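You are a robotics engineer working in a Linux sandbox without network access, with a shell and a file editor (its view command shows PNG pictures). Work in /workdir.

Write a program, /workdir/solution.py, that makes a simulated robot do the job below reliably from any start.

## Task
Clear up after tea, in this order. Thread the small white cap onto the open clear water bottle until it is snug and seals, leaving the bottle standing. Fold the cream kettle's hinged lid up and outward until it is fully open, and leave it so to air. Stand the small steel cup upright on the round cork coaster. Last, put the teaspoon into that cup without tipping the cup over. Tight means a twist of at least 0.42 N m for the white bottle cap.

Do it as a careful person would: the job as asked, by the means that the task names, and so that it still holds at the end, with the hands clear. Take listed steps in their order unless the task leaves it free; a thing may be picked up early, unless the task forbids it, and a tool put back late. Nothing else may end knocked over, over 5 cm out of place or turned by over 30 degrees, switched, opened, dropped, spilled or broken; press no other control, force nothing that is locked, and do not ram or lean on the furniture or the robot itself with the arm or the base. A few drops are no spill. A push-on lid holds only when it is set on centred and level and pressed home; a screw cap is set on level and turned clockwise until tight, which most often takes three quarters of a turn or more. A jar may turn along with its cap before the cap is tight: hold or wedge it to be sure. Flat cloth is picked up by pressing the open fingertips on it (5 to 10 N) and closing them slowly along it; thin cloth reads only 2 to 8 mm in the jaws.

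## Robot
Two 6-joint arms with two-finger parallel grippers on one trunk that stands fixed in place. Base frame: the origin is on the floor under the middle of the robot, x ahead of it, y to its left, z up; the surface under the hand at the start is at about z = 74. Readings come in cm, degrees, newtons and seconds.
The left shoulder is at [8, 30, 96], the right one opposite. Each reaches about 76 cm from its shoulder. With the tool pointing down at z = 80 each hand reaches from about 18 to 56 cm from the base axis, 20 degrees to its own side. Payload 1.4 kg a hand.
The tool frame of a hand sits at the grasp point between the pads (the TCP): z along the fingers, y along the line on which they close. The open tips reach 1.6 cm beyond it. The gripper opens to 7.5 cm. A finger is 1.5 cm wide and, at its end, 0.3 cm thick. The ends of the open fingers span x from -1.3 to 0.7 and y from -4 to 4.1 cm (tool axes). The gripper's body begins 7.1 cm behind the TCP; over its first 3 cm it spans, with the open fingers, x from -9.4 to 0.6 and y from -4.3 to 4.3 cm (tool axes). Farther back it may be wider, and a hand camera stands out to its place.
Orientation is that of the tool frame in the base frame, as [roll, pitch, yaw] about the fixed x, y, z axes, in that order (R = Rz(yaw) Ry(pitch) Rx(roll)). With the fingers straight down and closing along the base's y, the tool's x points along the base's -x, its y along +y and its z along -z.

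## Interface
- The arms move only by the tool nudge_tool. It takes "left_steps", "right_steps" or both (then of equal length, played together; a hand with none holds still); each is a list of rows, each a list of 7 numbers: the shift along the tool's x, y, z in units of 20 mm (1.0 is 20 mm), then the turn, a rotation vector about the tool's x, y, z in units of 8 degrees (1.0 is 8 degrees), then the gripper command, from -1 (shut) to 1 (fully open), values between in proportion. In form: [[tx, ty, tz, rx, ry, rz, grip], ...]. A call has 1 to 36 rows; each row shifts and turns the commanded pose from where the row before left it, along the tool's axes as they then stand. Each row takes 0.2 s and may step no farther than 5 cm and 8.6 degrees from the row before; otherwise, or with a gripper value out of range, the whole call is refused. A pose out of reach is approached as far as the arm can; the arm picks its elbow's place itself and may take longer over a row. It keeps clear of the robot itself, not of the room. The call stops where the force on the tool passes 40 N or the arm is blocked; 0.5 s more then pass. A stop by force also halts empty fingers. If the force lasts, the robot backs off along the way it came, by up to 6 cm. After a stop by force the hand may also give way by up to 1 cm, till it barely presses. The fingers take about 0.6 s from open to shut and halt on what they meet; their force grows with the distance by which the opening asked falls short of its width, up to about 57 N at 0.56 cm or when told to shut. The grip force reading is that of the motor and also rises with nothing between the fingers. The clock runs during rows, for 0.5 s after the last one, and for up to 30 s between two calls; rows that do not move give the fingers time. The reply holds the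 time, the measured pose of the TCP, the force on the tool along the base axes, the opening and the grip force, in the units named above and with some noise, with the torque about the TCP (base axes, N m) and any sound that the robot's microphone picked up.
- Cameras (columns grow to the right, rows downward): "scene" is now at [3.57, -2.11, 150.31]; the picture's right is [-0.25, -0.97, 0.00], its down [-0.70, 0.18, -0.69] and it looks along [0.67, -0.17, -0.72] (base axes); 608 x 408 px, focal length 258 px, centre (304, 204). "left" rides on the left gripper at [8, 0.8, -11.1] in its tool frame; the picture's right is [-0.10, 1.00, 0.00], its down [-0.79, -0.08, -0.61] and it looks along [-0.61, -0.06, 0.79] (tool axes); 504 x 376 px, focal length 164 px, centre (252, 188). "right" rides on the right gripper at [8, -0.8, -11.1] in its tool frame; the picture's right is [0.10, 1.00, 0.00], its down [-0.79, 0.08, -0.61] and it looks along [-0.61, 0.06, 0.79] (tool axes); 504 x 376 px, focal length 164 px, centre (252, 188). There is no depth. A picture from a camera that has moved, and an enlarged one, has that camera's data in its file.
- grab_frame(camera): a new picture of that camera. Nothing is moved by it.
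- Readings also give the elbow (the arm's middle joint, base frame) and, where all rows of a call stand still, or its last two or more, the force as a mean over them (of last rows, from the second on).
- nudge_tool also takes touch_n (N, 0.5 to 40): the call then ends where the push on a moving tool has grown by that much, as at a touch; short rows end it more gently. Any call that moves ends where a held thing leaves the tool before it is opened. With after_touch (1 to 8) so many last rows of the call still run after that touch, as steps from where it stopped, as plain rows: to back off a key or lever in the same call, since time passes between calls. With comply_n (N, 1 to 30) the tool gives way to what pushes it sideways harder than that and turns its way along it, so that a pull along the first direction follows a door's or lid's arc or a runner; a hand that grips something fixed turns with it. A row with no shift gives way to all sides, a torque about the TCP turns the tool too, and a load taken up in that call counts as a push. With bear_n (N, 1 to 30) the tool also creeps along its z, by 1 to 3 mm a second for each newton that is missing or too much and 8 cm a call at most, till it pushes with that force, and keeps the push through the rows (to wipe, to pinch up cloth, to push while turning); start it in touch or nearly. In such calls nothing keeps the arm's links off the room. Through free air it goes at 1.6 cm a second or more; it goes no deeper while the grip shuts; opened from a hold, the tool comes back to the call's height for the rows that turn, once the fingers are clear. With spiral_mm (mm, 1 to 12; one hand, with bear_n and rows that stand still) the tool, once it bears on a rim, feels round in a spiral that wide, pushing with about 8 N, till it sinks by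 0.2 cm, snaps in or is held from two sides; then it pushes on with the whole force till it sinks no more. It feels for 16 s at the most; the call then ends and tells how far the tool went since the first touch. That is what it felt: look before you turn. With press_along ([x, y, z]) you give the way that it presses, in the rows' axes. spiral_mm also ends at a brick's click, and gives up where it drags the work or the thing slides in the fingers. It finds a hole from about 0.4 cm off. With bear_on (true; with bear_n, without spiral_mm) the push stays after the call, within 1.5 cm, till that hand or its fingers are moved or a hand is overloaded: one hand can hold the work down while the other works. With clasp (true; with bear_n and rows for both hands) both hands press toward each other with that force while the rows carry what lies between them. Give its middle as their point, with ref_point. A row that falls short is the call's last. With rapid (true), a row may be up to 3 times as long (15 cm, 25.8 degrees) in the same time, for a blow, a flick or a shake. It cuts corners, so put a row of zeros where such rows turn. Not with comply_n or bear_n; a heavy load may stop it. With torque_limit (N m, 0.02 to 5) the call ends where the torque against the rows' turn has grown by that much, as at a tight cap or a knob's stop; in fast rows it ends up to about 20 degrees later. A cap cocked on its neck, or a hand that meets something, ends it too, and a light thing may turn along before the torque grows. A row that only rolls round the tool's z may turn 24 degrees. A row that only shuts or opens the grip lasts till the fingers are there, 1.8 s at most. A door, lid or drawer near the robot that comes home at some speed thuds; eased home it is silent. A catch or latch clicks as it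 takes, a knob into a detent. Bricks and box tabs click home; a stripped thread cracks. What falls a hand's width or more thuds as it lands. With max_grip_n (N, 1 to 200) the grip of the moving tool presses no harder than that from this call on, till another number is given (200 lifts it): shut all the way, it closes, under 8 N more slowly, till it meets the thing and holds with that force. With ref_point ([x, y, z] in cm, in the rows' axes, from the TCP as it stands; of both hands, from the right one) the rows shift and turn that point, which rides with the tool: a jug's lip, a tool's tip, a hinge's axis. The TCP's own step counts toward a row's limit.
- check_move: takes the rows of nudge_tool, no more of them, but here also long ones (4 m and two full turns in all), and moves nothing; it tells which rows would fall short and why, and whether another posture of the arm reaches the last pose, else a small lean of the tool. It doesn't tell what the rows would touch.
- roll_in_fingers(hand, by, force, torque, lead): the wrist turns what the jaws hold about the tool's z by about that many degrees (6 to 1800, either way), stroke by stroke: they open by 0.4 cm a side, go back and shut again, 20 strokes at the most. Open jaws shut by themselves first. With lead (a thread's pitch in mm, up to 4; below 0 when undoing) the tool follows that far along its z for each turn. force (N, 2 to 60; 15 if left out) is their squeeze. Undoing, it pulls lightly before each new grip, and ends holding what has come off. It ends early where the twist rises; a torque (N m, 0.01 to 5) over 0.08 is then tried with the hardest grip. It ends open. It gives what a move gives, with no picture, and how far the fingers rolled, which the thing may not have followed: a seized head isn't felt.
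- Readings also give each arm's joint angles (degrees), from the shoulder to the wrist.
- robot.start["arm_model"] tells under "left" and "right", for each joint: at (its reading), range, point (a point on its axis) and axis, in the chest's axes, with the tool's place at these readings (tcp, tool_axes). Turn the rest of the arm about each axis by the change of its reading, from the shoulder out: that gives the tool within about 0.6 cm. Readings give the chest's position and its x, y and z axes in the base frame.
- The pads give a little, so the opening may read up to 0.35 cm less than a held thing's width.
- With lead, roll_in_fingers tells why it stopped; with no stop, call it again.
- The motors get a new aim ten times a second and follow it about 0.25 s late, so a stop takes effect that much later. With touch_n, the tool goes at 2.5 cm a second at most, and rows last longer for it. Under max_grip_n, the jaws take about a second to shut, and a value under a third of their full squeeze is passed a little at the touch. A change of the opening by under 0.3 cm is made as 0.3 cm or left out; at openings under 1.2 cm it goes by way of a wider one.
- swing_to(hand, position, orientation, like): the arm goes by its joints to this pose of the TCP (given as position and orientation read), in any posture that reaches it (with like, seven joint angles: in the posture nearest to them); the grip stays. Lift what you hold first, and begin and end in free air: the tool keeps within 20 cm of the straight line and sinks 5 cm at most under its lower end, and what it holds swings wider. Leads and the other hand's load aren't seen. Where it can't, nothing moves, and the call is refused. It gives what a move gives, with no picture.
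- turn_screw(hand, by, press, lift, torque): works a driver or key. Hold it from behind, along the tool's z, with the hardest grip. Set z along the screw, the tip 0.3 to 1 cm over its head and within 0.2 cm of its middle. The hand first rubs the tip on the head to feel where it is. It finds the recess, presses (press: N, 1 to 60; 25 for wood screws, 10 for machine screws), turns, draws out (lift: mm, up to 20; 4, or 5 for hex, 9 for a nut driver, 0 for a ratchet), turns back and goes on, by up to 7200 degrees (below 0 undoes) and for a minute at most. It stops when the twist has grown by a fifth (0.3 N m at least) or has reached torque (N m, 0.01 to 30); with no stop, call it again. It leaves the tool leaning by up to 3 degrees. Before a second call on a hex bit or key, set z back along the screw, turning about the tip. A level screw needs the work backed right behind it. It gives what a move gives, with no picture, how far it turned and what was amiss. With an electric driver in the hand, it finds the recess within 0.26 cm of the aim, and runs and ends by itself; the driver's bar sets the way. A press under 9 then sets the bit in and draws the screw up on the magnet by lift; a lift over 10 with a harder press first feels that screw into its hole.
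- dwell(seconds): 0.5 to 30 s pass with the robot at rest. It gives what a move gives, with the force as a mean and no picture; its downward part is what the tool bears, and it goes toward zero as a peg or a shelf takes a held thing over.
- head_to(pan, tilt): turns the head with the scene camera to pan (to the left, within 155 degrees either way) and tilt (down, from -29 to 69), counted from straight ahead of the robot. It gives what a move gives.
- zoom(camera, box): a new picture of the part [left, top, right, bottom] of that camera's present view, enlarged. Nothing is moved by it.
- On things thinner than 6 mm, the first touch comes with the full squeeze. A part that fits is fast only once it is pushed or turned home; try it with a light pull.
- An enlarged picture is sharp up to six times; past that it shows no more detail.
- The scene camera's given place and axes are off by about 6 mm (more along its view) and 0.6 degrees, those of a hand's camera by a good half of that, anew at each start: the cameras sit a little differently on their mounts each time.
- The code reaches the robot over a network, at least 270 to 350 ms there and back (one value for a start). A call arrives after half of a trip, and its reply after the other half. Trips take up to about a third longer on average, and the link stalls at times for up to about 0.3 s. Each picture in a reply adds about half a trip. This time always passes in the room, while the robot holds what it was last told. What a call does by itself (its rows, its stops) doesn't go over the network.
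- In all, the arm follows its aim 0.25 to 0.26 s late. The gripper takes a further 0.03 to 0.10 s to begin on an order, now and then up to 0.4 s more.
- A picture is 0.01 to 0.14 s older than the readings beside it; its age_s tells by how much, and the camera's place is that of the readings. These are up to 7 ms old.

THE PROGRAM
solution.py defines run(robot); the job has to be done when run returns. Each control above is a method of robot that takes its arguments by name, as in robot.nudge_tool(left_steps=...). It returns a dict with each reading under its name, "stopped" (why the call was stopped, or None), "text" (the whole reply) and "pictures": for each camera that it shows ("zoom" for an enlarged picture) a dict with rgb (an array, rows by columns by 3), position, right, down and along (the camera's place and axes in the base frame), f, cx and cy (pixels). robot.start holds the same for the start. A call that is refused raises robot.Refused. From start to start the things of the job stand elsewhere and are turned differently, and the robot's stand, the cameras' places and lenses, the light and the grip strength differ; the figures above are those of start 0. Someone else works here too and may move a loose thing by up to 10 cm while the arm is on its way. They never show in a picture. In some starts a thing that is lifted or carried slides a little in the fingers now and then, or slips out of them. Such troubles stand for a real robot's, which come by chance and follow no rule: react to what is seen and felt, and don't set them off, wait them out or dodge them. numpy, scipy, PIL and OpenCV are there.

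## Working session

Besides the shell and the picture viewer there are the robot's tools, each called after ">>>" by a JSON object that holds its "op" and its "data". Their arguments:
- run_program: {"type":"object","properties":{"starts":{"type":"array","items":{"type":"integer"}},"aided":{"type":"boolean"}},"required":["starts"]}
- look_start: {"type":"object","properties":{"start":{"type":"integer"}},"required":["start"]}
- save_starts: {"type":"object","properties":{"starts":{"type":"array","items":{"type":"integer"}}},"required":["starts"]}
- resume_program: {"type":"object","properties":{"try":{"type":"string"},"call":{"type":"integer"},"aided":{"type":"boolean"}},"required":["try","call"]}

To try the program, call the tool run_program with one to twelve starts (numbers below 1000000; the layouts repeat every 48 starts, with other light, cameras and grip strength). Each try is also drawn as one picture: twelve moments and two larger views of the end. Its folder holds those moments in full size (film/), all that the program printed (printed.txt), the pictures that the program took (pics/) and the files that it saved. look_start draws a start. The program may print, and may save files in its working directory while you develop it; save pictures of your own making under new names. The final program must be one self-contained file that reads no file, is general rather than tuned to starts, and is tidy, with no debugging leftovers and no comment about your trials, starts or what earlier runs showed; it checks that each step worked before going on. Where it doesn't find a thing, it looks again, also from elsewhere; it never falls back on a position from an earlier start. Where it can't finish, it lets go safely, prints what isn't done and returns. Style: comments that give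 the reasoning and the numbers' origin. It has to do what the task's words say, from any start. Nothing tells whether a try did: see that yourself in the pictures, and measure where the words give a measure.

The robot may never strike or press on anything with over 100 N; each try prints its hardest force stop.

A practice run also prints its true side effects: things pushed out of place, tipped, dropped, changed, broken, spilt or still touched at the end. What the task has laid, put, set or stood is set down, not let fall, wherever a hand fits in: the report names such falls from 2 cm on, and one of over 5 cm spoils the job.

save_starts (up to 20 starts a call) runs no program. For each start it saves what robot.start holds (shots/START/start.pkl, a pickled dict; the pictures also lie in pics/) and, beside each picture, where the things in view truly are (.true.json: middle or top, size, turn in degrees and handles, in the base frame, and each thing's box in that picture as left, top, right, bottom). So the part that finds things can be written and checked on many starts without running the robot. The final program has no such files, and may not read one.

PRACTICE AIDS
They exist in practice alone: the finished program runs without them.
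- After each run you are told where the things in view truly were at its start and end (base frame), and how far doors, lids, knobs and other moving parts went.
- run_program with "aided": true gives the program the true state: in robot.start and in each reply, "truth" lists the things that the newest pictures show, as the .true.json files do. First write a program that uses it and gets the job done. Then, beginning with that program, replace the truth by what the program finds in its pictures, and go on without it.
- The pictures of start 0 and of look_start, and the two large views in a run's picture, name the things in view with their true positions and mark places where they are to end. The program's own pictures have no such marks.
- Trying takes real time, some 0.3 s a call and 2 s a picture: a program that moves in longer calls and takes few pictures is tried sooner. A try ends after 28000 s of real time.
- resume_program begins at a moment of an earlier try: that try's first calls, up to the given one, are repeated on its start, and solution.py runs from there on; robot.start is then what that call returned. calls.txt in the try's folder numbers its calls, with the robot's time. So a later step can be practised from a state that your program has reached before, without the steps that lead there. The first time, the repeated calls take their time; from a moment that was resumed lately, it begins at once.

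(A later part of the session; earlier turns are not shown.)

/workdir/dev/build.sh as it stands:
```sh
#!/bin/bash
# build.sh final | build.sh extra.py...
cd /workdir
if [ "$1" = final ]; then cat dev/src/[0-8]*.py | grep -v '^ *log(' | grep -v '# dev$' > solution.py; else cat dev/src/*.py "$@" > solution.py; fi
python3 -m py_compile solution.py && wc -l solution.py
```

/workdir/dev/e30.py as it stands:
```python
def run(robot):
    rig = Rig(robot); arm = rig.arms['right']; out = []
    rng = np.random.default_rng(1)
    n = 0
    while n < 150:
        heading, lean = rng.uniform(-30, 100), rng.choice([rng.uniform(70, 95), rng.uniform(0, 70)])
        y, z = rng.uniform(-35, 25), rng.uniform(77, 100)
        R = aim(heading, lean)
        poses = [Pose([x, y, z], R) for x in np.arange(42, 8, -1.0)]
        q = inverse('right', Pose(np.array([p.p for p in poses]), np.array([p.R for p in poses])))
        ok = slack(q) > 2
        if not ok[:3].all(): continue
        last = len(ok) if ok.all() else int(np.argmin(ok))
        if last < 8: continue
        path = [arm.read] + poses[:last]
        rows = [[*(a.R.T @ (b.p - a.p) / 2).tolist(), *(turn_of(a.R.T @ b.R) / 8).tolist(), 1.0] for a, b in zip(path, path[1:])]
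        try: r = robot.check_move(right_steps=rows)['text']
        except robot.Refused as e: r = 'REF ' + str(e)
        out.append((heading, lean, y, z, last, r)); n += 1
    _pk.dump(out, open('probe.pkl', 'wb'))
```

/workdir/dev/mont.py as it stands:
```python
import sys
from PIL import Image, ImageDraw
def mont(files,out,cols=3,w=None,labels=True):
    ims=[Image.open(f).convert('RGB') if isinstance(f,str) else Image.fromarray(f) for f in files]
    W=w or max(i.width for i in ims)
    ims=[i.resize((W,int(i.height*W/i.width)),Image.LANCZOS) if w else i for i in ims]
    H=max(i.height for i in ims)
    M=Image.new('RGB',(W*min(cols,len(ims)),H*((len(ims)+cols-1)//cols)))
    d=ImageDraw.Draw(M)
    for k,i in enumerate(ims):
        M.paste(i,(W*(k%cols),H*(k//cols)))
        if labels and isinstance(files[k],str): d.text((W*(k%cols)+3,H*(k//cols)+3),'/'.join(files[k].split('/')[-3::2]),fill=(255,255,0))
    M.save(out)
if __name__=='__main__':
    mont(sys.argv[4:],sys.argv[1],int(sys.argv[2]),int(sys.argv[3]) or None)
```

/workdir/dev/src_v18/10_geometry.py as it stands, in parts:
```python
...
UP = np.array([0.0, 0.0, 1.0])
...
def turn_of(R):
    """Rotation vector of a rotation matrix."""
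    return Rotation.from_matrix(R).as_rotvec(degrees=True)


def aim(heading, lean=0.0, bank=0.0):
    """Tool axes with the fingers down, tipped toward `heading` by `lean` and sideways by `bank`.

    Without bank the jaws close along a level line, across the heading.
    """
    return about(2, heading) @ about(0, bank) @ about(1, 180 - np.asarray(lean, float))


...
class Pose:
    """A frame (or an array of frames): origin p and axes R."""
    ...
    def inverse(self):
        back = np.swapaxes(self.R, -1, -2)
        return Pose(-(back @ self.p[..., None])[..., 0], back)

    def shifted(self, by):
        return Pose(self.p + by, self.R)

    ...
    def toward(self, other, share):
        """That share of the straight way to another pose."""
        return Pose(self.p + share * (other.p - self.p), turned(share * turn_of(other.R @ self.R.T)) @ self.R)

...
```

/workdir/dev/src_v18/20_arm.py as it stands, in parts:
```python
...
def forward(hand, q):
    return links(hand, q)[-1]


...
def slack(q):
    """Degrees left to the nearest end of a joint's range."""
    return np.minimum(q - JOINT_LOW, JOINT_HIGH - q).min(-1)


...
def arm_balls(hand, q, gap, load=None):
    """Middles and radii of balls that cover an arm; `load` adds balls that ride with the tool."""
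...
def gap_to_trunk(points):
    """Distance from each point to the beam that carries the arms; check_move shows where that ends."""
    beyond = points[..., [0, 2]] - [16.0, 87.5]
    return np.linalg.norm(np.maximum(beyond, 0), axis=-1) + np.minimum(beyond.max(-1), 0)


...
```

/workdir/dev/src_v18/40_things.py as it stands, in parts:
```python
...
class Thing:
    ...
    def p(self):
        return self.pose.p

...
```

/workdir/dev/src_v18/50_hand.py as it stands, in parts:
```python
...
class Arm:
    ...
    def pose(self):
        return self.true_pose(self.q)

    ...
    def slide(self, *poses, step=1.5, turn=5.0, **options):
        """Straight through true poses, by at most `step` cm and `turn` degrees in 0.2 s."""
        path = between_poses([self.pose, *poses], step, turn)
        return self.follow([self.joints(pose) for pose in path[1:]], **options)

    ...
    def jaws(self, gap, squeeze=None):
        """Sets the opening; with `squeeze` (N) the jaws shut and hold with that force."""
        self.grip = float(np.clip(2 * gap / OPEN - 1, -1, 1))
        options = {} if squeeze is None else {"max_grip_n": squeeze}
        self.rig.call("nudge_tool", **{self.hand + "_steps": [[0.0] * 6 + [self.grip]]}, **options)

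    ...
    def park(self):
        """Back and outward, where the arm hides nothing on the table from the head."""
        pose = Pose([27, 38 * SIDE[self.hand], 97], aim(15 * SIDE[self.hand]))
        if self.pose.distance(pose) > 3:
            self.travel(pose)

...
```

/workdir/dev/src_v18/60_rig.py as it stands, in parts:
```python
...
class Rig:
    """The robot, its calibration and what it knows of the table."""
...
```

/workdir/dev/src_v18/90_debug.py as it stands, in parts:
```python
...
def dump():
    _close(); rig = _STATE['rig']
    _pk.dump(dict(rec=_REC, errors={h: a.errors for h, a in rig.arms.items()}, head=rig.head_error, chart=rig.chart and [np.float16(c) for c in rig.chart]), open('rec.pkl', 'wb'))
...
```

View /workdir/dev/v.png

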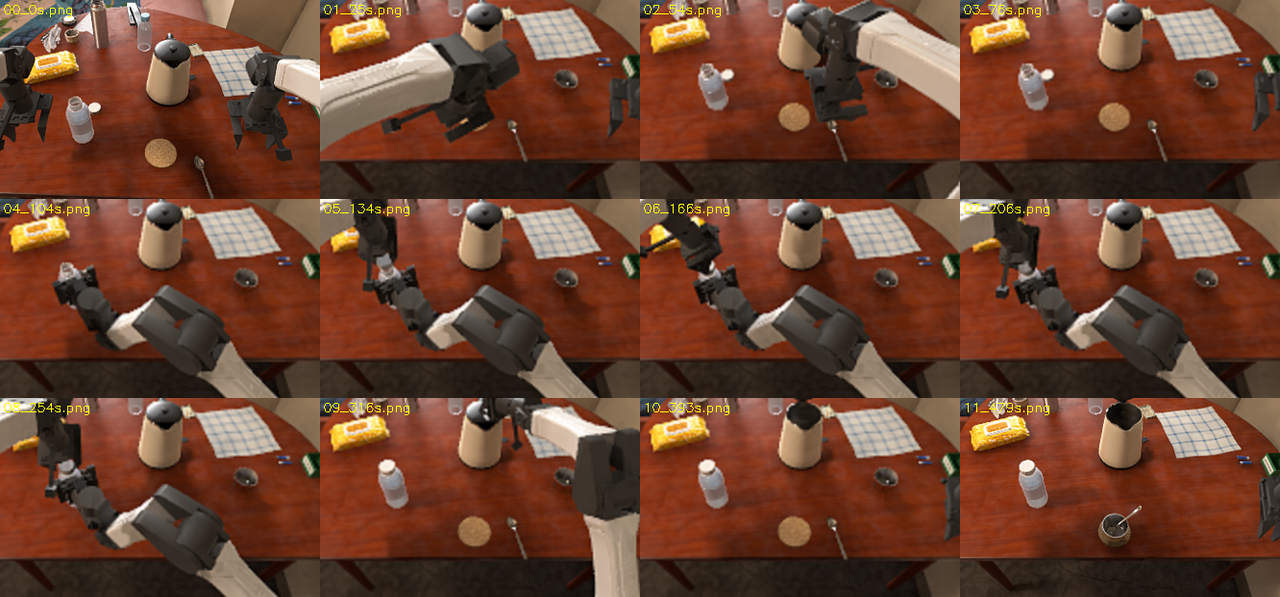

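>>> {"op": "run_program", "data": {"starts": [648,649,650,651,652,653,654,655,656,657,658,659]}}

```text
start 648: the program ran to its end; ended at 493 s after 322 calls; force stops 0; side effects: none; picture: runs/088_start648/film.png
truly, at the start (base frame, cm): water bottle middle [47.6, 11.0, 82.9], turned 82.0 degrees; kettle lid middle [71.0, -4.9, 93.9], turned to -0.0 degrees (shut 0.0, open 82.0); steel cup middle [50.1, -30.9, 76.6], turned 149.0 degrees; coaster middle [51.9, -0.1, 74.3], turned 85.0 degrees; teaspoon middle [35.9, -3.6, 74.7], turned 33.0 degrees; white bottle cap middle [60.7, 21.0, 74.8], turned -180.0 degrees; battery middle [60.5, -51.0, 74.5], turned 90.0 degrees; used battery box middle [58.0, -60.5, 76.2], turned -180.0 degrees; wipe pack lid middle [74.5, 41.5, 79.0], turned to -0.0 degrees (shut 0.0, open 150.0); wet wipe pack middle [74.5, 41.5, 76.6], turned 112.0 degrees; drying cloth middle [77.9, -37.2, 74.1], its own corners [[88.5, -21.3, 74.2], [62.9, -26.3, 74.5], [67.7, -52.2, 74.1], [93.2, -47.1, 74.3]], 100% lying open; kettle switch middle [76.2, -14.7, 76.2], turned to -0.0 degrees (shut 0.0, open 14.0); kettle middle [73.8, -5.0, 83.8], turned 0.0 degrees
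truly, at the end (base frame, cm): water bottle middle [47.8, 11.1, 82.9], turned 80.0 degrees; kettle lid middle [75.9, -4.8, 99.6], turned to 81.9 degrees (shut 0.0, open 82.0); steel cup middle [51.8, -0.1, 77.2], turned 151.0 degrees; coaster middle [51.9, -0.1, 74.3], turned 85.0 degrees; teaspoon middle [54.7, 0.0, 79.4], turned 178.0 degrees; white bottle cap middle [47.8, 11.1, 91.3], turned 122.0 degrees; battery middle [60.5, -51.0, 74.5], turned 90.0 degrees; used battery box middle [58.0, -60.5, 76.2], turned -180.0 degrees
truly, parts that move: kettle lid turns from 0 (shut) to 82 (open) degrees: -0 at the start, -0 to 82 on the way, 81.9 at the end; wipe pack lid turns from 0 (shut) to 150 (open) degrees: -0 at the start, -0 to -0 on the way, -0 at the end; kettle switch turns from 0 (shut) to 14 (open) degrees: -0 at the start, -0 to -0 on the way, 0 at the end
Setback: the cup isn't where it was.
All is done.

start 649: the program ran to its end; ended at 522 s after 342 calls; force stops 0; side effects: none; picture: runs/088_start649/film.png
truly, at the start (base frame, cm): water bottle middle [57.7, 9.1, 82.9], turned -155.0 degrees; kettle lid middle [60.9, -4.9, 93.9], turned to -0.0 degrees (shut 0.0, open 82.0); steel cup middle [50.3, -24.0, 76.6], turned -4.0 degrees; coaster middle [43.9, -6.2, 74.3], turned -65.0 degrees; teaspoon middle [28.3, 6.6, 74.7], turned -163.0 degrees; white bottle cap middle [50.6, 21.0, 74.8], turned -180.0 degrees; battery middle [55.5, -51.0, 74.5], turned 90.0 degrees; battery middle [58.0, -51.0, 74.5], turned -100.0 degrees; kettle switch middle [66.1, -14.7, 76.2], turned to -0.0 degrees (shut 0.0, open 14.0); wipe pack lid middle [69.5, 41.5, 79.0], turned to -0.0 degrees (shut 0.0, open 150.0);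 wet wipe pack middle [69.5, 41.5, 76.6], turned 112.0 degrees; kettle middle [63.7, -5.0, 83.8], turned 0.0 degrees; used battery box middle [53.0, -60.5, 76.2], turned -180.0 degrees; drying cloth middle [72.9, -37.2, 74.1], its own corners [[83.5, -21.3, 74.2], [57.9, -26.3, 74.5], [62.7, -52.2, 74.1], [88.2, -47.1, 74.3]], 100% lying open
truly, at the end (base frame, cm): water bottle middle [57.9, 9.1, 82.9], turned -155.0 degrees; kettle lid middle [66.0, -5.0, 99.6], turned to 81.8 degrees (shut 0.0, open 82.0); steel cup middle [43.5, -6.3, 77.2], turned -4.0 degrees; coaster middle [43.9, -6.2, 74.3], turned -65.0 degrees; teaspoon middle [44.7, -9.0, 79.4], turned 119.0 degrees; battery middle [55.5, -51.0, 74.5], turned 90.0 degrees; used battery box middle [53.0, -60.5, 76.2], turned -180.0 degrees; battery middle [58.0, -51.0, 74.5], turned -100.0 degrees; white bottle cap middle [57.9, 9.1, 91.3], turned 121.0 degrees
truly, parts that move: kettle lid turns from 0 (shut) to 82 (open) degrees: -0 at the start, -0 to 82 on the way, 81.8 at the end; kettle switch turns from 0 (shut) to 14 (open) degrees: -0 at the start, -0 to -0 on the way, 0 at the end; wipe pack lid turns from 0 (shut) to 150 (open) degrees: -0 at the start, -0 to -0 on the way, -0 at the end
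All is done.

start 650: the program ran to its end; ended at 467 s after 302 calls; force stops 0; side effects: none; picture: runs/088_start650/film.png
truly, at the start (base frame, cm): water bottle middle [35.4, 8.2, 82.9], turned 2.0 degrees; kettle lid middle [64.7, -4.9, 93.9], turned to -0.0 degrees (shut 0.0, open 82.0); steel cup middle [45.0, -28.5, 76.6], turned -35.0 degrees; coaster middle [47.6, 4.0, 74.3], turned -134.0 degrees; teaspoon middle [36.2, -9.6, 74.7], turned -77.0 degrees; white bottle cap middle [54.4, 21.0, 74.8], turned -180.0 degrees; battery middle [60.5, -51.0, 74.5], turned 90.0 degrees; battery middle [63.0, -51.0, 74.5], turned -100.0 degrees; kettle switch middle [69.9, -14.7, 76.2], turned to -0.0 degrees (shut 0.0, open 14.0); kettle middle [67.5, -5.0, 83.8], turned 0.0 degrees; wipe pack lid middle [74.5, 41.5, 79.0], turned to -0.0 degrees (shut 0.0, open 150.0); used battery box middle [58.0, -60.5, 76.2], turned -180.0 degrees; wet wipe pack middle [74.5, 41.5, 76.6], turned 112.0 degrees; drying cloth middle [77.9, -37.2, 74.1], its own corners [[88.5, -21.3, 74.2], [62.9, -26.3, 74.5], [67.7, -52.2, 74.1], [93.2, -47.1, 74.3]], 100% lying open
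truly, at the end (base frame, cm): water bottle middle [35.3, 8.3, 82.9], turned 2.0 degrees; kettle lid middle [69.5, -4.7, 99.6], turned to 81.8 degrees (shut 0.0, open 82.0); steel cup middle [47.5, 4.0, 77.2], turned -35.0 degrees; coaster middle [47.6, 4.0, 74.3], turned -134.0 degrees; teaspoon middle [48.3, 6.8, 79.4], turned -109.0 degrees; white bottle cap middle [35.3, 8.3, 91.3], turned 68.0 degrees; battery middle [60.5, -51.0, 74.5], turned 90.0 degrees; used battery box middle [58.0, -60.5, 76.2], turned -180.0 degrees; battery middle [63.0, -51.0, 74.5], turned -100.0 degrees
truly, parts that move: kettle lid turns from 0 (shut) to 82 (open) degrees: -0 at the start, -0 to 82 on the way, 81.8 at the end; kettle switch turns from 0 (shut) to 14 (open) degrees: -0 at the start, -0 to -0 on the way, 0 at the end; wipe pack lid turns from 0 (shut) to 150 (open) degrees: -0 at the start, -0 to -0 on the way, -0 at the end
All is done.

start 651: the program ran to its end; ended at 499 s after 308 calls; force stops 0; side effects: none; picture: runs/088_start651/film.png
truly, at the start (base frame, cm): water bottle middle [46.3, 15.3, 82.9], turned 125.0 degrees; kettle lid middle [65.0, -9.9, 93.9], turned to -0.0 degrees (shut 0.0, open 82.0); steel cup middle [49.9, -34.0, 76.6], turned -61.0 degrees; coaster middle [46.1, -14.0, 74.3], turned -179.0 degrees; teaspoon middle [30.4, 2.1, 74.7], turned 96.0 degrees; white bottle cap middle [54.7, 16.0, 74.8], turned -180.0 degrees; kettle switch middle [70.2, -19.7, 76.2], turned to -0.0 degrees (shut 0.0, open 14.0); kettle middle [67.8, -10.0, 83.8], turned 0.0 degrees; battery middle [60.5, -56.0, 74.5], turned 90.0 degrees; wipe pack lid middle [74.5, 36.5, 79.0], turned to -0.0 degrees (shut 0.0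, open 150.0); battery middle [63.0, -56.0, 74.5], turned -100.0 degrees; wet wipe pack middle [74.5, 36.5, 76.6], turned 112.0 degrees; used battery box middle [58.0, -65.5, 76.2], turned -180.0 degrees; drying cloth middle [77.9, -42.2, 74.1], its own corners [[88.5, -26.3, 74.2], [62.9, -31.3, 74.5], [67.7, -57.2, 74.1], [93.2, -52.1, 74.3]], 100% lying open
truly, at the end (base frame, cm): water bottle middle [46.5, 15.3, 82.9], turned 124.0 degrees; kettle lid middle [69.8, -9.8, 99.6], turned to 81.9 degrees (shut 0.0, open 82.0); steel cup middle [45.6, -14.3, 77.2], turned -58.0 degrees; coaster middle [46.1, -14.0, 74.3], turned -179.0 degrees; teaspoon middle [47.2, -16.8, 79.4], turned 118.0 degrees; white bottle cap middle [46.5, 15.3, 91.3], turned 104.0 degrees; battery middle [60.5, -56.0, 74.5], turned 90.0 degrees
truly, parts that move: kettle lid turns from 0 (shut) to 82 (open) degrees: -0 at the start, -0 to 82 on the way, 81.9 at the end; kettle switch turns from 0 (shut) to 14 (open) degrees: -0 at the start, -0 to -0 on the way, 0 at the end; wipe pack lid turns from 0 (shut) to 150 (open) degrees: -0 at the start, -0 to -0 on the way, -0 at the end
All is done.

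start 652: the program ran to its end; ended at 470 s after 303 calls; force stops 0; side effects: none; picture: runs/088_start652/film.png
truly, at the start (base frame, cm): water bottle middle [28.4, 14.1, 82.9], turned 12.0 degrees; kettle lid middle [58.2, -4.9, 93.9], turned to -0.0 degrees (shut 0.0, open 82.0); steel cup middle [42.3, -27.9, 76.6], turned -90.0 degrees; coaster middle [41.5, -6.5, 74.3], turned 151.0 degrees; teaspoon middle [28.4, -1.0, 74.7], turned -113.0 degrees; white bottle cap middle [47.9, 21.0, 74.8], turned -180.0 degrees; kettle switch middle [63.4, -14.7, 76.2], turned to -0.0 degrees (shut 0.0, open 14.0); battery middle [60.5, -51.0, 74.5], turned 90.0 degrees; kettle middle [61.0, -5.0, 83.8], turned 0.0 degrees; battery middle [63.0, -51.0, 74.5], turned -100.0 degrees; used battery box middle [58.0, -60.5, 76.2], turned -180.0 degrees; wipe pack lid middle [74.5, 41.5, 79.0], turned to -0.0 degrees (shut 0.0, open 150.0); wet wipe pack middle [74.5, 41.5, 76.6], turned 112.0 degrees; drying cloth middle [77.9, -37.2, 74.1], its own corners [[88.5, -21.3, 74.2], [62.9, -26.3, 74.5], [67.7, -52.2, 74.1], [93.2, -47.1, 74.3]], 100% lying open
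truly, at the end (base frame, cm): water bottle middle [28.5, 14.3, 82.9], turned 7.0 degrees; kettle lid middle [63.1, -4.9, 99.6], turned to 81.9 degrees (shut 0.0, open 82.0); steel cup middle [40.6, -6.1, 77.2], turned -63.0 degrees; coaster middle [41.5, -6.5, 74.3], turned 151.0 degrees; teaspoon middle [41.2, -3.2, 79.5], turned -107.0 degrees; white bottle cap middle [28.5, 14.3, 91.3], turned 74.0 degrees; battery middle [60.5, -51.0, 74.5], turned 90.0 degrees; used battery box middle [58.0, -60.5, 76.2], turned -180.0 degrees; battery middle [63.0, -51.0, 74.5], turned -100.0 degrees
truly, parts that move: kettle lid turns from 0 (shut) to 82 (open) degrees: -0 at the start, -0 to 82 on the way, 81.9 at the end; kettle switch turns from 0 (shut) to 14 (open) degrees: -0 at the start, -0 to -0 on the way, 0 at the end; wipe pack lid turns from 0 (shut) to 150 (open) degrees: -0 at the start, -0 to -0 on the way, -0 at the end
All is done.

start 653: the program ran to its end; ended at 499 s after 330 calls; force stops 0; side effects: none; picture: runs/088_start653/film.png
truly, at the start (base frame, cm): water bottle middle [35.1, 20.3, 82.9], turned 90.0 degrees; kettle lid middle [61.3, 0.4, 93.9], turned to -0.0 degrees (shut 0.0, open 82.0); steel cup middle [56.9, -20.9, 76.6], turned 85.0 degrees; coaster middle [46.5, 3.5, 74.3], turned 97.0 degrees; teaspoon middle [31.7, 11.6, 74.7], turned -7.0 degrees; white bottle cap middle [51.0, 26.3, 74.8], turned -180.0 degrees; battery middle [60.5, -51.0, 74.5], turned 90.0 degrees; battery middle [63.0, -51.0, 74.5], turned -100.0 degrees; kettle switch middle [66.5, -9.4, 76.2], turned to -0.0 degrees (shut 0.0, open 14.0); wipe pack lid middle [74.5, 41.5, 79.0], turned to -0.0 degrees (shut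 0.0, open 150.0); used battery box middle [58.0, -60.5, 76.2], turned -180.0 degrees; kettle middle [64.1, 0.3, 83.8], turned 0.0 degrees; wet wipe pack middle [74.5, 41.5, 76.6], turned 112.0 degrees; drying cloth middle [77.9, -37.2, 74.1], its own corners [[88.5, -21.3, 74.2], [62.9, -26.3, 74.5], [67.7, -52.2, 74.1], [93.2, -47.1, 74.3]], 100% lying open
truly, at the end (base frame, cm): water bottle middle [35.2, 20.3, 82.9], turned 90.0 degrees; kettle lid middle [66.1, 0.2, 99.6], turned to 81.8 degrees (shut 0.0, open 82.0); steel cup middle [46.3, 3.1, 77.2], turned 163.0 degrees; coaster middle [46.5, 3.5, 74.3], turned 96.0 degrees; teaspoon middle [47.2, 5.9, 79.4], turned -105.0 degrees; white bottle cap middle [35.2, 20.3, 91.3], turned 171.0 degrees; battery middle [60.5, -51.0, 74.5], turned 90.0 degrees; used battery box middle [58.0, -60.5, 76.2], turned -180.0 degrees; battery middle [63.0, -51.0, 74.5], turned -100.0 degrees
truly, parts that move: kettle lid turns from 0 (shut) to 82 (open) degrees: -0 at the start, -0 to 82 on the way, 81.8 at the end; kettle switch turns from 0 (shut) to 14 (open) degrees: -0 at the start, -0 to -0 on the way, 0 at the end; wipe pack lid turns from 0 (shut) to 150 (open) degrees: -0 at the start, -0 to -0 on the way, -0 at the end
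Setback: the cup isn't where it was.
All is done.

start 654: the program ran to its end; ended at 504 s after 313 calls; force stops 0; side effects: none; picture: runs/088_start654/film.png
truly, at the start (base frame, cm): water bottle middle [56.9, 12.4, 82.9], turned -168.0 degrees; kettle lid middle [69.7, -4.9, 93.9], turned to -0.0 degrees (shut 0.0, open 82.0); steel cup middle [42.2, -22.9, 76.6], turned 162.0 degrees; coaster middle [40.4, -0.6, 74.3], turned -5.0 degrees; teaspoon middle [31.7, -14.7, 74.7], turned -104.0 degrees; white bottle cap middle [59.4, 21.0, 74.8], turned -180.0 degrees; battery middle [60.5, -51.0, 74.5], turned 90.0 degrees; battery middle [63.0, -51.0, 74.5], turned -100.0 degrees; used battery box middle [58.0, -60.5, 76.2], turned -180.0 degrees; wipe pack lid middle [74.5, 41.5, 79.0], turned to -0.0 degrees (shut 0.0, open 150.0); wet wipe pack middle [74.5, 41.5, 76.6], turned 112.0 degrees; kettle switch middle [74.9, -14.7, 76.2], turned to -0.0 degrees (shut 0.0, open 14.0); drying cloth middle [77.9, -37.2, 74.1], its own corners [[88.5, -21.3, 74.2], [62.9, -26.3, 74.5], [67.7, -52.2, 74.1], [93.2, -47.1, 74.3]], 100% lying open; kettle middle [72.5, -5.0, 83.8], turned 0.0 degrees
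truly, at the end (base frame, cm): water bottle middle [56.6, 12.8, 82.9], turned -168.0 degrees; kettle lid middle [74.7, -5.2, 99.6], turned to 81.8 degrees (shut 0.0, open 82.0); steel cup middle [40.0, -1.0, 77.2], turned 163.0 degrees; coaster middle [40.4, -0.6, 74.3], turned -5.0 degrees; teaspoon middle [41.1, 1.7, 79.4], turned -105.0 degrees; white bottle cap middle [56.6, 12.8, 91.3], turned -171.0 degrees; battery middle [60.5, -51.0, 74.5], turned 90.0 degrees; used battery box middle [58.0, -60.5, 76.2], turned -180.0 degrees; battery middle [63.0, -51.0, 74.5], turned -100.0 degrees
truly, parts that move: kettle lid turns from 0 (shut) to 82 (open) degrees: -0 at the start, -0 to 82 on the way, 81.8 at the end; wipe pack lid turns from 0 (shut) to 150 (open) degrees: -0 at the start, -0 to -0 on the way, -0 at the end; kettle switch turns from 0 (shut) to 14 (open) degrees: -0 at the start, -0 to -0 on the way, 0 at the end
All is done.

start 655: the program ran to its end; ended at 491 s after 310 calls; force stops 0; side effects: none; picture: runs/088_start655/film.png
truly, at the start (base frame, cm): water bottle middle [49.2, 10.6, 82.9], turned -122.0 degrees; kettle lid middle [67.8, -4.9, 93.9], turned to -0.0 degrees (shut 0.0, open 82.0); steel cup middle [55.9, -26.3, 76.6], turned -172.0 degrees; coaster middle [53.2, -11.2, 74.3], turned 3.0 degrees; teaspoon middle [37.3, -6.0, 74.7], turned 55.0 degrees; white bottle cap middle [57.5, 21.0, 74.8], turned -180.0 degrees; wipe pack lid middle [74.5, 41.5, 79.0], turned to -0.0 degrees (shut 0.0, open 150.0); used battery box middle [58.0, -60.5, 76.2], turned -180.0 degrees; wet wipe pack middle [74.5, 41.5, 76.6], turned 112.0 degrees; kettle switch middle [73.0, -14.7, 76.2], turned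 to -0.0 degrees (shut 0.0, open 14.0); kettle middle [70.6, -5.0, 83.8], turned 0.0 degrees; drying cloth middle [77.9, -37.2, 74.1], its own corners [[88.5, -21.3, 74.2], [62.9, -26.3, 74.5], [67.7, -52.2, 74.1], [93.2, -47.1, 74.3]], 100% lying open
truly, at the end (base frame, cm): water bottle middle [49.4, 10.9, 82.9], turned -123.0 degrees; kettle lid middle [72.5, -4.8, 99.6], turned to 81.8 degrees (shut 0.0, open 82.0); steel cup middle [52.7, -11.5, 77.2], turned -173.0 degrees; coaster middle [53.2, -11.2, 74.3], turned 3.0 degrees; teaspoon middle [53.0, -8.6, 79.4], turned -92.0 degrees; white bottle cap middle [49.4, 10.9, 91.3], turned 119.0 degrees; battery middle [60.5, -51.0, 74.5], turned 90.0 degrees; used battery box middle [58.0, -60.5, 76.2], turned -180.0 degrees; battery middle [63.0, -51.0, 74.5], turned -100.0 degrees
truly, parts that move: kettle lid turns from 0 (shut) to 82 (open) degrees: -0 at the start, -0 to 82 on the way, 81.8 at the end; wipe pack lid turns from 0 (shut) to 150 (open) degrees: -0 at the start, -0 to -0 on the way, -0 at the end; kettle switch turns from 0 (shut) to 14 (open) degrees: -0 at the start, -0 to -0 on the way, 0 at the end
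All is done.

start 656: the program ran to its end; ended at 555 s after 360 calls; force stops 0; side effects: none; picture: runs/088_start656/film.png
truly, at the start (base frame, cm): water bottle middle [61.9, 10.6, 82.9], turned -61.0 degrees; kettle lid middle [71.6, -4.9, 93.9], turned to -0.0 degrees (shut 0.0, open 82.0); steel cup middle [50.7, -29.4, 76.6], turned -151.0 degrees; coaster middle [52.8, -3.5, 74.3], turned -170.0 degrees; teaspoon middle [42.8, -9.5, 74.7], turned -92.0 degrees; white bottle cap middle [61.3, 21.0, 74.8], turned -180.0 degrees; battery middle [65.5, -51.0, 74.5], turned 90.0 degrees; used battery box middle [63.0, -60.5, 76.2], turned -180.0 degrees; kettle switch middle [76.8, -14.7, 76.2], turned to -0.0 degrees (shut 0.0, open 14.0); wipe pack lid middle [79.5, 41.5, 79.0], turned to -0.0 degrees (shut 0.0, open 150.0); kettle middle [74.4, -5.0, 83.8], turned 0.0 degrees; wet wipe pack middle [79.5, 41.5, 76.6], turned 112.0 degrees
truly, at the end (base frame, cm): water bottle middle [61.9, 10.6, 82.9], turned -62.0 degrees; kettle lid middle [76.4, -4.8, 99.6], turned to 81.8 degrees (shut 0.0, open 82.0); steel cup middle [52.3, -3.2, 77.2], turned -147.0 degrees; coaster middle [52.8, -3.5, 74.3], turned -169.0 degrees; teaspoon middle [52.1, -0.2, 79.5], turned -94.0 degrees; white bottle cap middle [61.9, 10.6, 91.3], turned 129.0 degrees
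truly, parts that move: kettle lid turns from 0 (shut) to 82 (open) degrees: -0 at the start, -0 to 82 on the way, 81.8 at the end; kettle switch turns from 0 (shut) to 14 (open) degrees: -0 at the start, -0 to -0 on the way, 0 at the end; wipe pack lid turns from 0 (shut) to 150 (open) degrees: -0 at the start, -0 to -0 on the way, -0 at the end
Setback: the spoon slipped out of the fingers.
All is done.

start 657: the program ran to its end; ended at 461 s after 294 calls; force stops 0; side effects: none; picture: runs/088_start657/film.png
truly, at the start (base frame, cm): water bottle middle [38.4, 16.5, 82.9], turned -153.0 degrees; kettle lid middle [66.3, 0.1, 93.9], turned to -0.0 degrees (shut 0.0, open 82.0); steel cup middle [40.4, -24.3, 76.6], turned -17.0 degrees; coaster middle [49.5, 4.0, 74.3], turned -21.0 degrees; teaspoon middle [34.8, -0.4, 74.7], turned 62.0 degrees; white bottle cap middle [56.0, 26.0, 74.8], turned -180.0 degrees; battery middle [65.5, -51.0, 74.5], turned 90.0 degrees; battery middle [68.0, -51.0, 74.5], turned -100.0 degrees; kettle switch middle [71.5, -9.7, 76.2], turned to -0.0 degrees (shut 0.0, open 14.0); used battery box middle [63.0, -60.5, 76.2], turned -180.0 degrees; kettle middle [69.1, 0.0, 83.8], turned 0.0 degrees; wipe pack lid middle [79.5, 41.5, 79.0], turned to -0.0 degrees (shut 0.0, open 150.0); wet wipe pack middle [79.5, 41.5, 76.6], turned 112.0 degrees
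truly, at the end (base frame, cm): water bottle middle [38.6, 16.4, 82.9], turned -151.0 degrees; kettle lid middle [71.3, 0.0, 99.6], turned to 81.9 degrees (shut 0.0, open 82.0); steel cup middle [49.5, 4.2, 77.2], turned -15.0 degrees; coaster middle [49.5, 4.0, 74.3], turned -21.0 degrees; teaspoon middle [49.5, 1.3, 79.4], turned 88.0 degrees; white bottle cap middle [38.6, 16.4, 91.3], turned 84.0 degrees
truly, parts that move: kettle lid turns from 0 (shut) to 82 (open) degrees: -0 at the start, -0 to 82 on the way, 81.9 at the end; kettle switch turns from 0 (shut) to 14 (open) degrees: -0 at the start, -0 to -0 on the way, 0 at the end; wipe pack lid turns from 0 (shut) to 150 (open) degrees: -0 at the start, -0 to -0 on the way, -0 at the end
All is done.

start 658: the program ran to its end; ended at 499 s after 310 calls; force stops 0; side effects: none; picture: runs/088_start658/film.png
truly, at the start (base frame, cm): water bottle middle [46.5, 22.1, 82.9], turned 120.0 degrees; kettle lid middle [66.3, -5.8, 93.9], turned to -0.0 degrees (shut 0.0, open 82.0); steel cup middle [41.1, -20.5, 76.6], turned -106.0 degrees; coaster middle [49.3, -6.7, 74.3], turned -169.0 degrees; teaspoon middle [37.3, -3.8, 74.7], turned 68.0 degrees; white bottle cap middle [56.0, 20.1, 74.8], turned -180.0 degrees; kettle switch middle [71.5, -15.6, 76.2], turned to -0.0 degrees (shut 0.0, open 14.0); kettle middle [69.1, -5.9, 83.8], turned 0.0 degrees; battery middle [65.5, -56.0, 74.5], turned 90.0 degrees; battery middle [68.0, -56.0, 74.5], turned -100.0 degrees; wipe pack lid middle [79.5, 36.5, 79.0], turned to -0.0 degrees (shut 0.0, open 150.0); wet wipe pack middle [79.5, 36.5, 76.6], turned 112.0 degrees; used battery box middle [63.0, -65.5, 76.2],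 turned -180.0 degrees
truly, at the end (base frame, cm): water bottle middle [46.6, 22.2, 82.9], turned 120.0 degrees; kettle lid middle [71.4, -5.8, 99.6], turned to 81.8 degrees (shut 0.0, open 82.0); steel cup middle [49.0, -6.5, 77.2], turned -105.0 degrees; coaster middle [49.3, -6.7, 74.3], turned -169.0 degrees; teaspoon middle [49.6, -9.3, 79.4], turned 105.0 degrees; white bottle cap middle [46.6, 22.2, 91.3], turned -174.0 degrees
truly, parts that move: kettle lid turns from 0 (shut) to 82 (open) degrees: -0 at the start, -0 to 82 on the way, 81.8 at the end; kettle switch turns from 0 (shut) to 14 (open) degrees: -0 at the start, -0 to -0 on the way, 0 at the end; wipe pack lid turns from 0 (shut) to 150 (open) degrees: -0 at the start, -0 to -0 on the way, -0 at the end
All is done.

start 659: the program ran to its end; ended at 983 s after 706 calls; force stops 0; side effects: none; picture: runs/088_start659/film.png
truly, at the start (base frame, cm): water bottle middle [26.9, 10.5, 82.9], turned 85.0 degrees; kettle lid middle [56.3, -6.3, 93.9], turned to -0.0 degrees (shut 0.0, open 82.0); steel cup middle [36.1, -22.3, 76.6], turned -117.0 degrees; coaster middle [39.2, 4.3, 74.3], turned -93.0 degrees; teaspoon middle [25.3, -10.2, 74.7], turned 40.0 degrees; white bottle cap middle [46.0, 19.6, 74.8], turned -180.0 degrees; kettle switch middle [61.5, -16.1, 76.2], turned to -0.0 degrees (shut 0.0, open 14.0); kettle middle [59.1, -6.4, 83.8], turned 0.0 degrees; wipe pack lid middle [69.5, 36.5, 79.0], turned to -0.0 degrees (shut 0.0, open 150.0); wet wipe pack middle [69.5, 36.5, 76.6], turned 112.0 degrees; battery middle [55.5, -56.0, 74.5], turned 90.0 degrees; battery middle [58.0, -56.0, 74.5], turned -100.0 degrees; drying cloth middle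 [72.9, -42.2, 74.1], its own corners [[83.5, -26.3, 74.2], [57.9, -31.3, 74.5], [62.7, -57.2, 74.1], [88.2, -52.1, 74.3]], 100% lying open; used battery box middle [53.0, -65.5, 76.2], turned -180.0 degrees
truly, at the end (base frame, cm): water bottle middle [26.8, 10.7, 82.9], turned 86.0 degrees; kettle lid middle [61.2, -6.4, 99.6], turned to 81.9 degrees (shut 0.0, open 82.0); steel cup middle [38.9, 4.1, 77.2], turned -119.0 degrees; coaster middle [39.2, 4.3, 74.3], turned -93.0 degrees; teaspoon middle [25.3, -10.2, 74.7], turned 40.0 degrees; white bottle cap middle [26.8, 10.7, 91.3], turned 85.0 degrees; battery middle [55.5, -56.0, 74.5], turned 90.0 degrees; battery middle [58.0, -56.0, 74.5], turned -100.0 degrees; used battery box middle [53.0, -65.5, 76.2], turned -180.0 degrees
truly, parts that move: kettle lid turns from 0 (shut) to 82 (open) degrees: -0 at the start, -0 to 82 on the way, 81.9 at the end; kettle switch turns from 0 (shut) to 14 (open) degrees: -0 at the start, -0 to -0 on the way, 0 at the end; wipe pack lid turns from 0 (shut) to 150 (open) degrees: -0 at the start, -0 to -0 on the way, -0 at the end
Setback: the spoon isn't between the fingers.
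Setback: the left hand was held up on its way.
Setback: the spoon isn't between the fingers.
Setback: the left hand was held up on its way.
Setback: the spoon isn't between the fingers.
Setback: the left hand was held up on its way.
Setback: the left hand was held up on its way.
Setback: the left hand was held up on its way.
Setback: the left hand was held up on its way.
Setback: the spoon isn't between the fingers.
Setback: the left hand was held up on its way.
Setback: the left hand was held up on its way.
Not done: put the spoon into the cup.
```

```bash
cd /workdir; sed -n 275,345p runs/088_start659/calls.txt | cut -c1-170
```

```text
275 423.3 s nudge_tool
276 424.6 s dwell
277 425.6 s swing_to
278 426.6 s nudge_tool
279 427.9 s dwell
280 428.9 s swing_to
281 430.2 s dwell
282 431.2 s swing_to
283 432.2 s nudge_tool
284 433.5 s dwell
285 434.5 s swing_to
286 435.5 s nudge_tool
287 436.8 s dwell
288 437.8 s swing_to
289 438.8 s nudge_tool
290 440.1 s dwell
291 441.1 s swing_to
292 442.1 s nudge_tool
293 443.4 s dwell
294 444.4 s swing_to
295 445.7 s dwell
296 446.7 s swing_to
297 447.7 s nudge_tool
298 449.0 s dwell
299 450.0 s swing_to
300 452.2 s nudge_tool
301 454.0 s dwell
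302 454.3 s zoom
303 454.8 s zoom
304 455.2 s zoom
305 455.7 s zoom
306 456.1 s zoom
307 457.3 s nudge_tool
308 458.5 s nudge_tool
309 461.1 s nudge_tool
310 468.6 s nudge_tool
311 468.8 s zoom
312 469.3 s zoom
313 469.8 s zoom
314 470.2 s zoom
315 470.7 s zoom
316 471.2 s zoom
317 472.7 s nudge_tool
318 480.5 s nudge_tool
319 480.8 s grab_frame
320 481.4 s zoom
321 482.9 s nudge_tool
322 483.2 s grab_frame
323 483.8 s zoom
324 485.1 s nudge_tool
325 486.4 s dwell
326 487.4 s swing_to
327 488.8 s dwell
328 489.8 s swing_to
329 491.6 s dwell
330 491.8 s zoom
331 492.3 s zoom
332 492.8 s zoom
333 493.2 s zoom
334 493.7 s zoom
335 494.9 s nudge_tool
336 496.1 s nudge_tool
337 498.4 s nudge_tool
338 505.9 s nudge_tool
339 506.2 s zoom
340 506.6 s zoom
341 507.1 s zoom
342 507.6 s zoom
343 508.0 s zoom
344 508.5 s zoom
345 511.2 s nudge_tool
```

```bash
cd /workdir && cat > solution.py <<'EOF'
import numpy as np
from scipy.spatial.transform import Rotation
def run(robot):
    s = robot.dwell(seconds=0.5)
    for k in ("left_position", "left_orientation", "left_joint angles", "left_elbow", "right_position"): print(k, s[k])
    R = Rotation.from_euler("xyz", s["left_orientation"], degrees=True).as_matrix()
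    row = [*(R.T @ [0, 0, -0.5] / 2).tolist(), 0, 0, 0, -0.2]
    print(robot.check_move(left_steps=[row] * 6)["text"])
    r = robot.nudge_tool(left_steps=[row] * 5)
    print(r["stopped"], r["left_position"], [l for l in r["text"].split("\n") if not l.startswith(("left_", "right_", "chest", "head"))])
    robot.grab_frame(camera="scene"); robot.grab_frame(camera="right")
EOF
```

```text
(no output)
```

>>> {"op": "resume_program", "data": {"try": "088_start659", "call": 323}}

```text
start 659: the program ran to its end; ended at 488 s after 5 calls; force stops 0; side effects: none; picture: runs/089_start659/film.png
truly, at the start (base frame, cm): water bottle middle [26.9, 10.5, 82.9], turned 85.0 degrees; kettle lid middle [56.3, -6.3, 93.9], turned to -0.0 degrees (shut 0.0, open 82.0); steel cup middle [36.1, -22.3, 76.6], turned -117.0 degrees; coaster middle [39.2, 4.3, 74.3], turned -93.0 degrees; teaspoon middle [25.3, -10.2, 74.7], turned 40.0 degrees; white bottle cap middle [46.0, 19.6, 74.8], turned -180.0 degrees; kettle switch middle [61.5, -16.1, 76.2], turned to -0.0 degrees (shut 0.0, open 14.0); kettle middle [59.1, -6.4, 83.8], turned 0.0 degrees; wipe pack lid middle [69.5, 36.5, 79.0], turned to -0.0 degrees (shut 0.0, open 150.0); wet wipe pack middle [69.5, 36.5, 76.6], turned 112.0 degrees; battery middle [55.5, -56.0, 74.5], turned 90.0 degrees; battery middle [58.0, -56.0, 74.5], turned -100.0 degrees; drying cloth middle [72.9, -42.2, 74.1], its own corners [[83.5, -26.3, 74.2], [57.9, -31.3, 74.5], [62.7, -57.2, 74.1], [88.2, -52.1, 74.3]], 100% lying open; used battery box middle [53.0, -65.5, 76.2], turned -180.0 degrees
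truly, at the end (base frame, cm): water bottle middle [26.8, 10.7, 82.9], turned 86.0 degrees; kettle lid middle [61.2, -6.4, 99.6], turned to 81.9 degrees (shut 0.0, open 82.0); steel cup middle [38.9, 4.1, 77.2], turned -119.0 degrees; coaster middle [39.2, 4.3, 74.3], turned -93.0 degrees; teaspoon middle [25.3, -10.2, 74.7], turned 40.0 degrees; white bottle cap middle [26.8, 10.7, 91.3], turned 85.0 degrees; kettle middle [59.0, -6.4, 83.8], turned 1.0 degrees; kettle switch middle [61.5, -16.1, 76.2], turned to 0.0 degrees (shut 0.0, open 14.0); battery middle [55.5, -56.0, 74.5], turned 90.0 degrees; battery middle [58.0, -56.0, 74.5], turned -100.0 degrees; used battery box middle [53.0, -65.5, 76.2], turned -180.0 degrees
truly, parts that move: kettle lid turns from 0 (shut) to 82 (open) degrees: -0 at the start, -0 to 82 on the way, 81.9 at the end; kettle switch turns from 0 (shut) to 14 (open) degrees: -0 at the start, -0 to -0 on the way, 0 at the end; wipe pack lid turns from 0 (shut) to 150 (open) degrees: -0 at the start, -0 to -0 on the way, -0 at the end
left_position [22.22, -12.98, 79.25]
left_orientation [176.8, 30.0, 36.7]
left_joint angles [64.0, 44.3, 0.0, 87.3, 38.7, 61.3, -75.9]
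left_elbow [15.01, 11.6, 114.89]
right_position [26.34, -37.83, 96.72]
left hand would fall short: row 2, 3, 4, 5, 6 (row 2: the arm would meet the robot's body; short by 0.5 cm and 0.0 degrees; no clear posture reaches the last pose from here; it does with the tool turned by [10.0, 8.0, -7.0] degrees about the base axes)
None [22.21, -12.99, 78.74] ['time_s: 486.7', "left hand out of reach, approached as far as the arm can: row 2 (row 2: the arm would meet the robot's body; short by 0.4 cm and 0.0 degrees)", "left joints allow a turn about the tool's z of: [0.0, -200.0]"]
```

```bash
cd /workdir && cp dev/final_v18.py solution.py; ls runs/089*/pics | tail -6; python3 dev/mont.py dev/v.png 2 560 $(ls runs/089*/pics/*.png | sort -t/ -k4 -n | tail -2)
```

```text
366_zoom.json
366_zoom.png
370_scene.json
370_scene.png
371_right.json
371_right.png
```

View /workdir/dev/v.png

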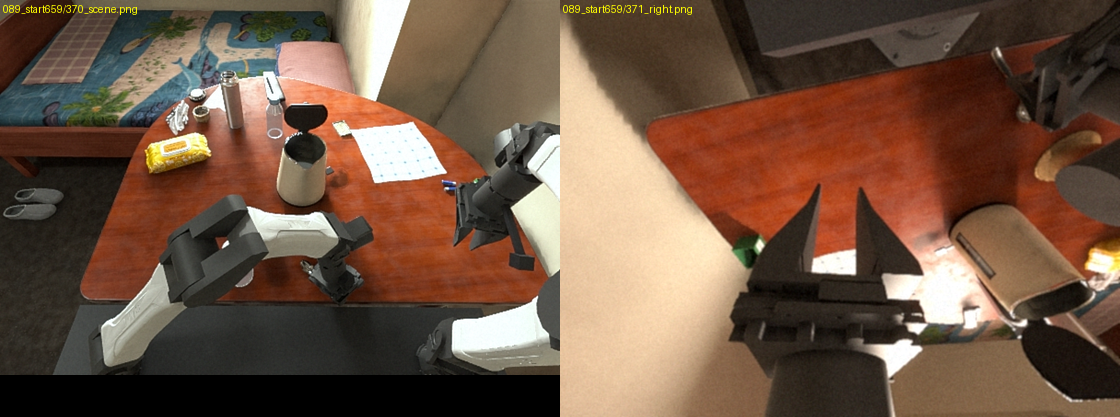

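```bash
cd /workdir; cat > dev/x63.py <<'EOF'
import re
def run(robot):
    rig = Rig(robot); rng = np.random.default_rng(1); out = []
    for arm in rig.arms.values():
        arm.errors = arm.errors * 0
        arm.slide(arm.pose.shifted((98 - arm.pose.p[2]) * UP)); arm.park()
    for hand, arm in rig.arms.items():
        n = 0
        while n < 330:
            lean = rng.uniform(-40, 55) if rng.random() < 0.8 else rng.uniform(55, 91)
            R = aim(rng.uniform(-180, 180), lean, rng.uniform(-6, 6))
            z = rng.uniform(74, 90) if lean < 55 else rng.uniform(82, 98)
            y = rng.uniform(-35, 35)
            xs = np.arange(40, 12, -1.0) + rng.random()
            P = Pose(np.column_stack([xs, 0 * xs + y, 0 * xs + z]), np.repeat(R[None], len(xs), 0))
            q = inverse(hand, P); gap = rng.choice([3.0])
            m, r = arm_balls(hand, q, arm.gap); g = (gap_to_trunk(m) - r).min(-1)
            if not (g > 6).any() or not (g < -2).any(): continue
            a, b = np.flatnonzero(g > 6)[-1], np.flatnonzero(g < -2)[0]
            if a >= b or slack(q[a:b + 1]).min() < 1: continue
            way = [forward(hand, qq) for qq in np.linspace(arm.q, inverse(hand, P[a]), 7)] + [P[a].toward(P[b], s) for s in np.linspace(0, 1, 30)[1:]]
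            way[0] = arm.command
            rows = [[*(u.R.T @ (v.p - u.p) / 2).tolist(), *(turn_of(u.R.T @ v.R) / 8).tolist(), arm.grip] for u, v in zip(way, way[1:])]
            try: t = robot.check_move(**{hand + "_steps": rows})["text"]
            except robot.Refused as e: t = "REFUSED " + str(e)
            out.append((hand, arm.gap, [(w.p, w.R) for w in way[1:]], t)); n += 1
            if n == 165: arm.jaws(3.0)
    _pk.dump(out, open('probe.pkl', 'wb'))
EOF
dev/build.sh dev/x63.py
```

```text
1992 solution.py
```

>>> {"op": "run_program", "data": {"starts": [35], "aided": true}}

```text
start 35: the program ran to its end; ended at 216 s after 666 calls; force stops 0; side effects: none; picture: runs/090_start35/film.png
truly, at the start (base frame, cm): water bottle middle [26.9, 10.5, 82.9], turned 85.0 degrees; kettle lid middle [56.3, -6.3, 93.9], turned to -0.0 degrees (shut 0.0, open 82.0); steel cup middle [36.1, -22.3, 76.6], turned -117.0 degrees; coaster middle [39.2, 4.3, 74.3], turned -93.0 degrees; teaspoon middle [25.3, -10.2, 74.7], turned 40.0 degrees; white bottle cap middle [46.0, 19.6, 74.8], turned -180.0 degrees; kettle switch middle [61.5, -16.1, 76.2], turned to -0.0 degrees (shut 0.0, open 14.0); kettle middle [59.1, -6.4, 83.8], turned 0.0 degrees; wipe pack lid middle [69.5, 36.5, 79.0], turned to -0.0 degrees (shut 0.0, open 150.0); wet wipe pack middle [69.5, 36.5, 76.6], turned 112.0 degrees; battery middle [55.5, -56.0, 74.5], turned 90.0 degrees; battery middle [58.0, -56.0, 74.5], turned -100.0 degrees; drying cloth middle [72.9, -42.2, 74.1], its own corners [[83.5, -26.3, 74.2], [57.9, -31.3, 74.5], [62.7, -57.2, 74.1], [88.2, -52.1, 74.3]], 100% lying open; used battery box middle [53.0, -65.5, 76.2], turned -180.0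 degrees
truly, at the end (base frame, cm): water bottle middle [26.9, 10.5, 82.9], turned 85.0 degrees; kettle lid middle [56.3, -6.3, 93.9], turned to -0.0 degrees (shut 0.0, open 82.0); steel cup middle [36.1, -22.3, 76.6], turned -117.0 degrees; coaster middle [39.2, 4.3, 74.3], turned -93.0 degrees; teaspoon middle [25.3, -10.2, 74.7], turned 40.0 degrees; white bottle cap middle [46.0, 19.6, 74.8], turned -180.0 degrees; battery middle [55.5, -56.0, 74.5], turned 90.0 degrees; battery middle [58.0, -56.0, 74.5], turned -100.0 degrees; used battery box middle [53.0, -65.5, 76.2], turned -180.0 degrees
truly, parts that move: kettle lid turns from 0 (shut) to 82 (open) degrees: -0 at the start, -0 to -0 on the way, -0 at the end; kettle switch turns from 0 (shut) to 14 (open) degrees: -0 at the start, -0 to -0 on the way, -0 at the end; wipe pack lid turns from 0 (shut) to 150 (open) degrees: -0 at the start, -0 to -0 on the way, -0 at the end
```

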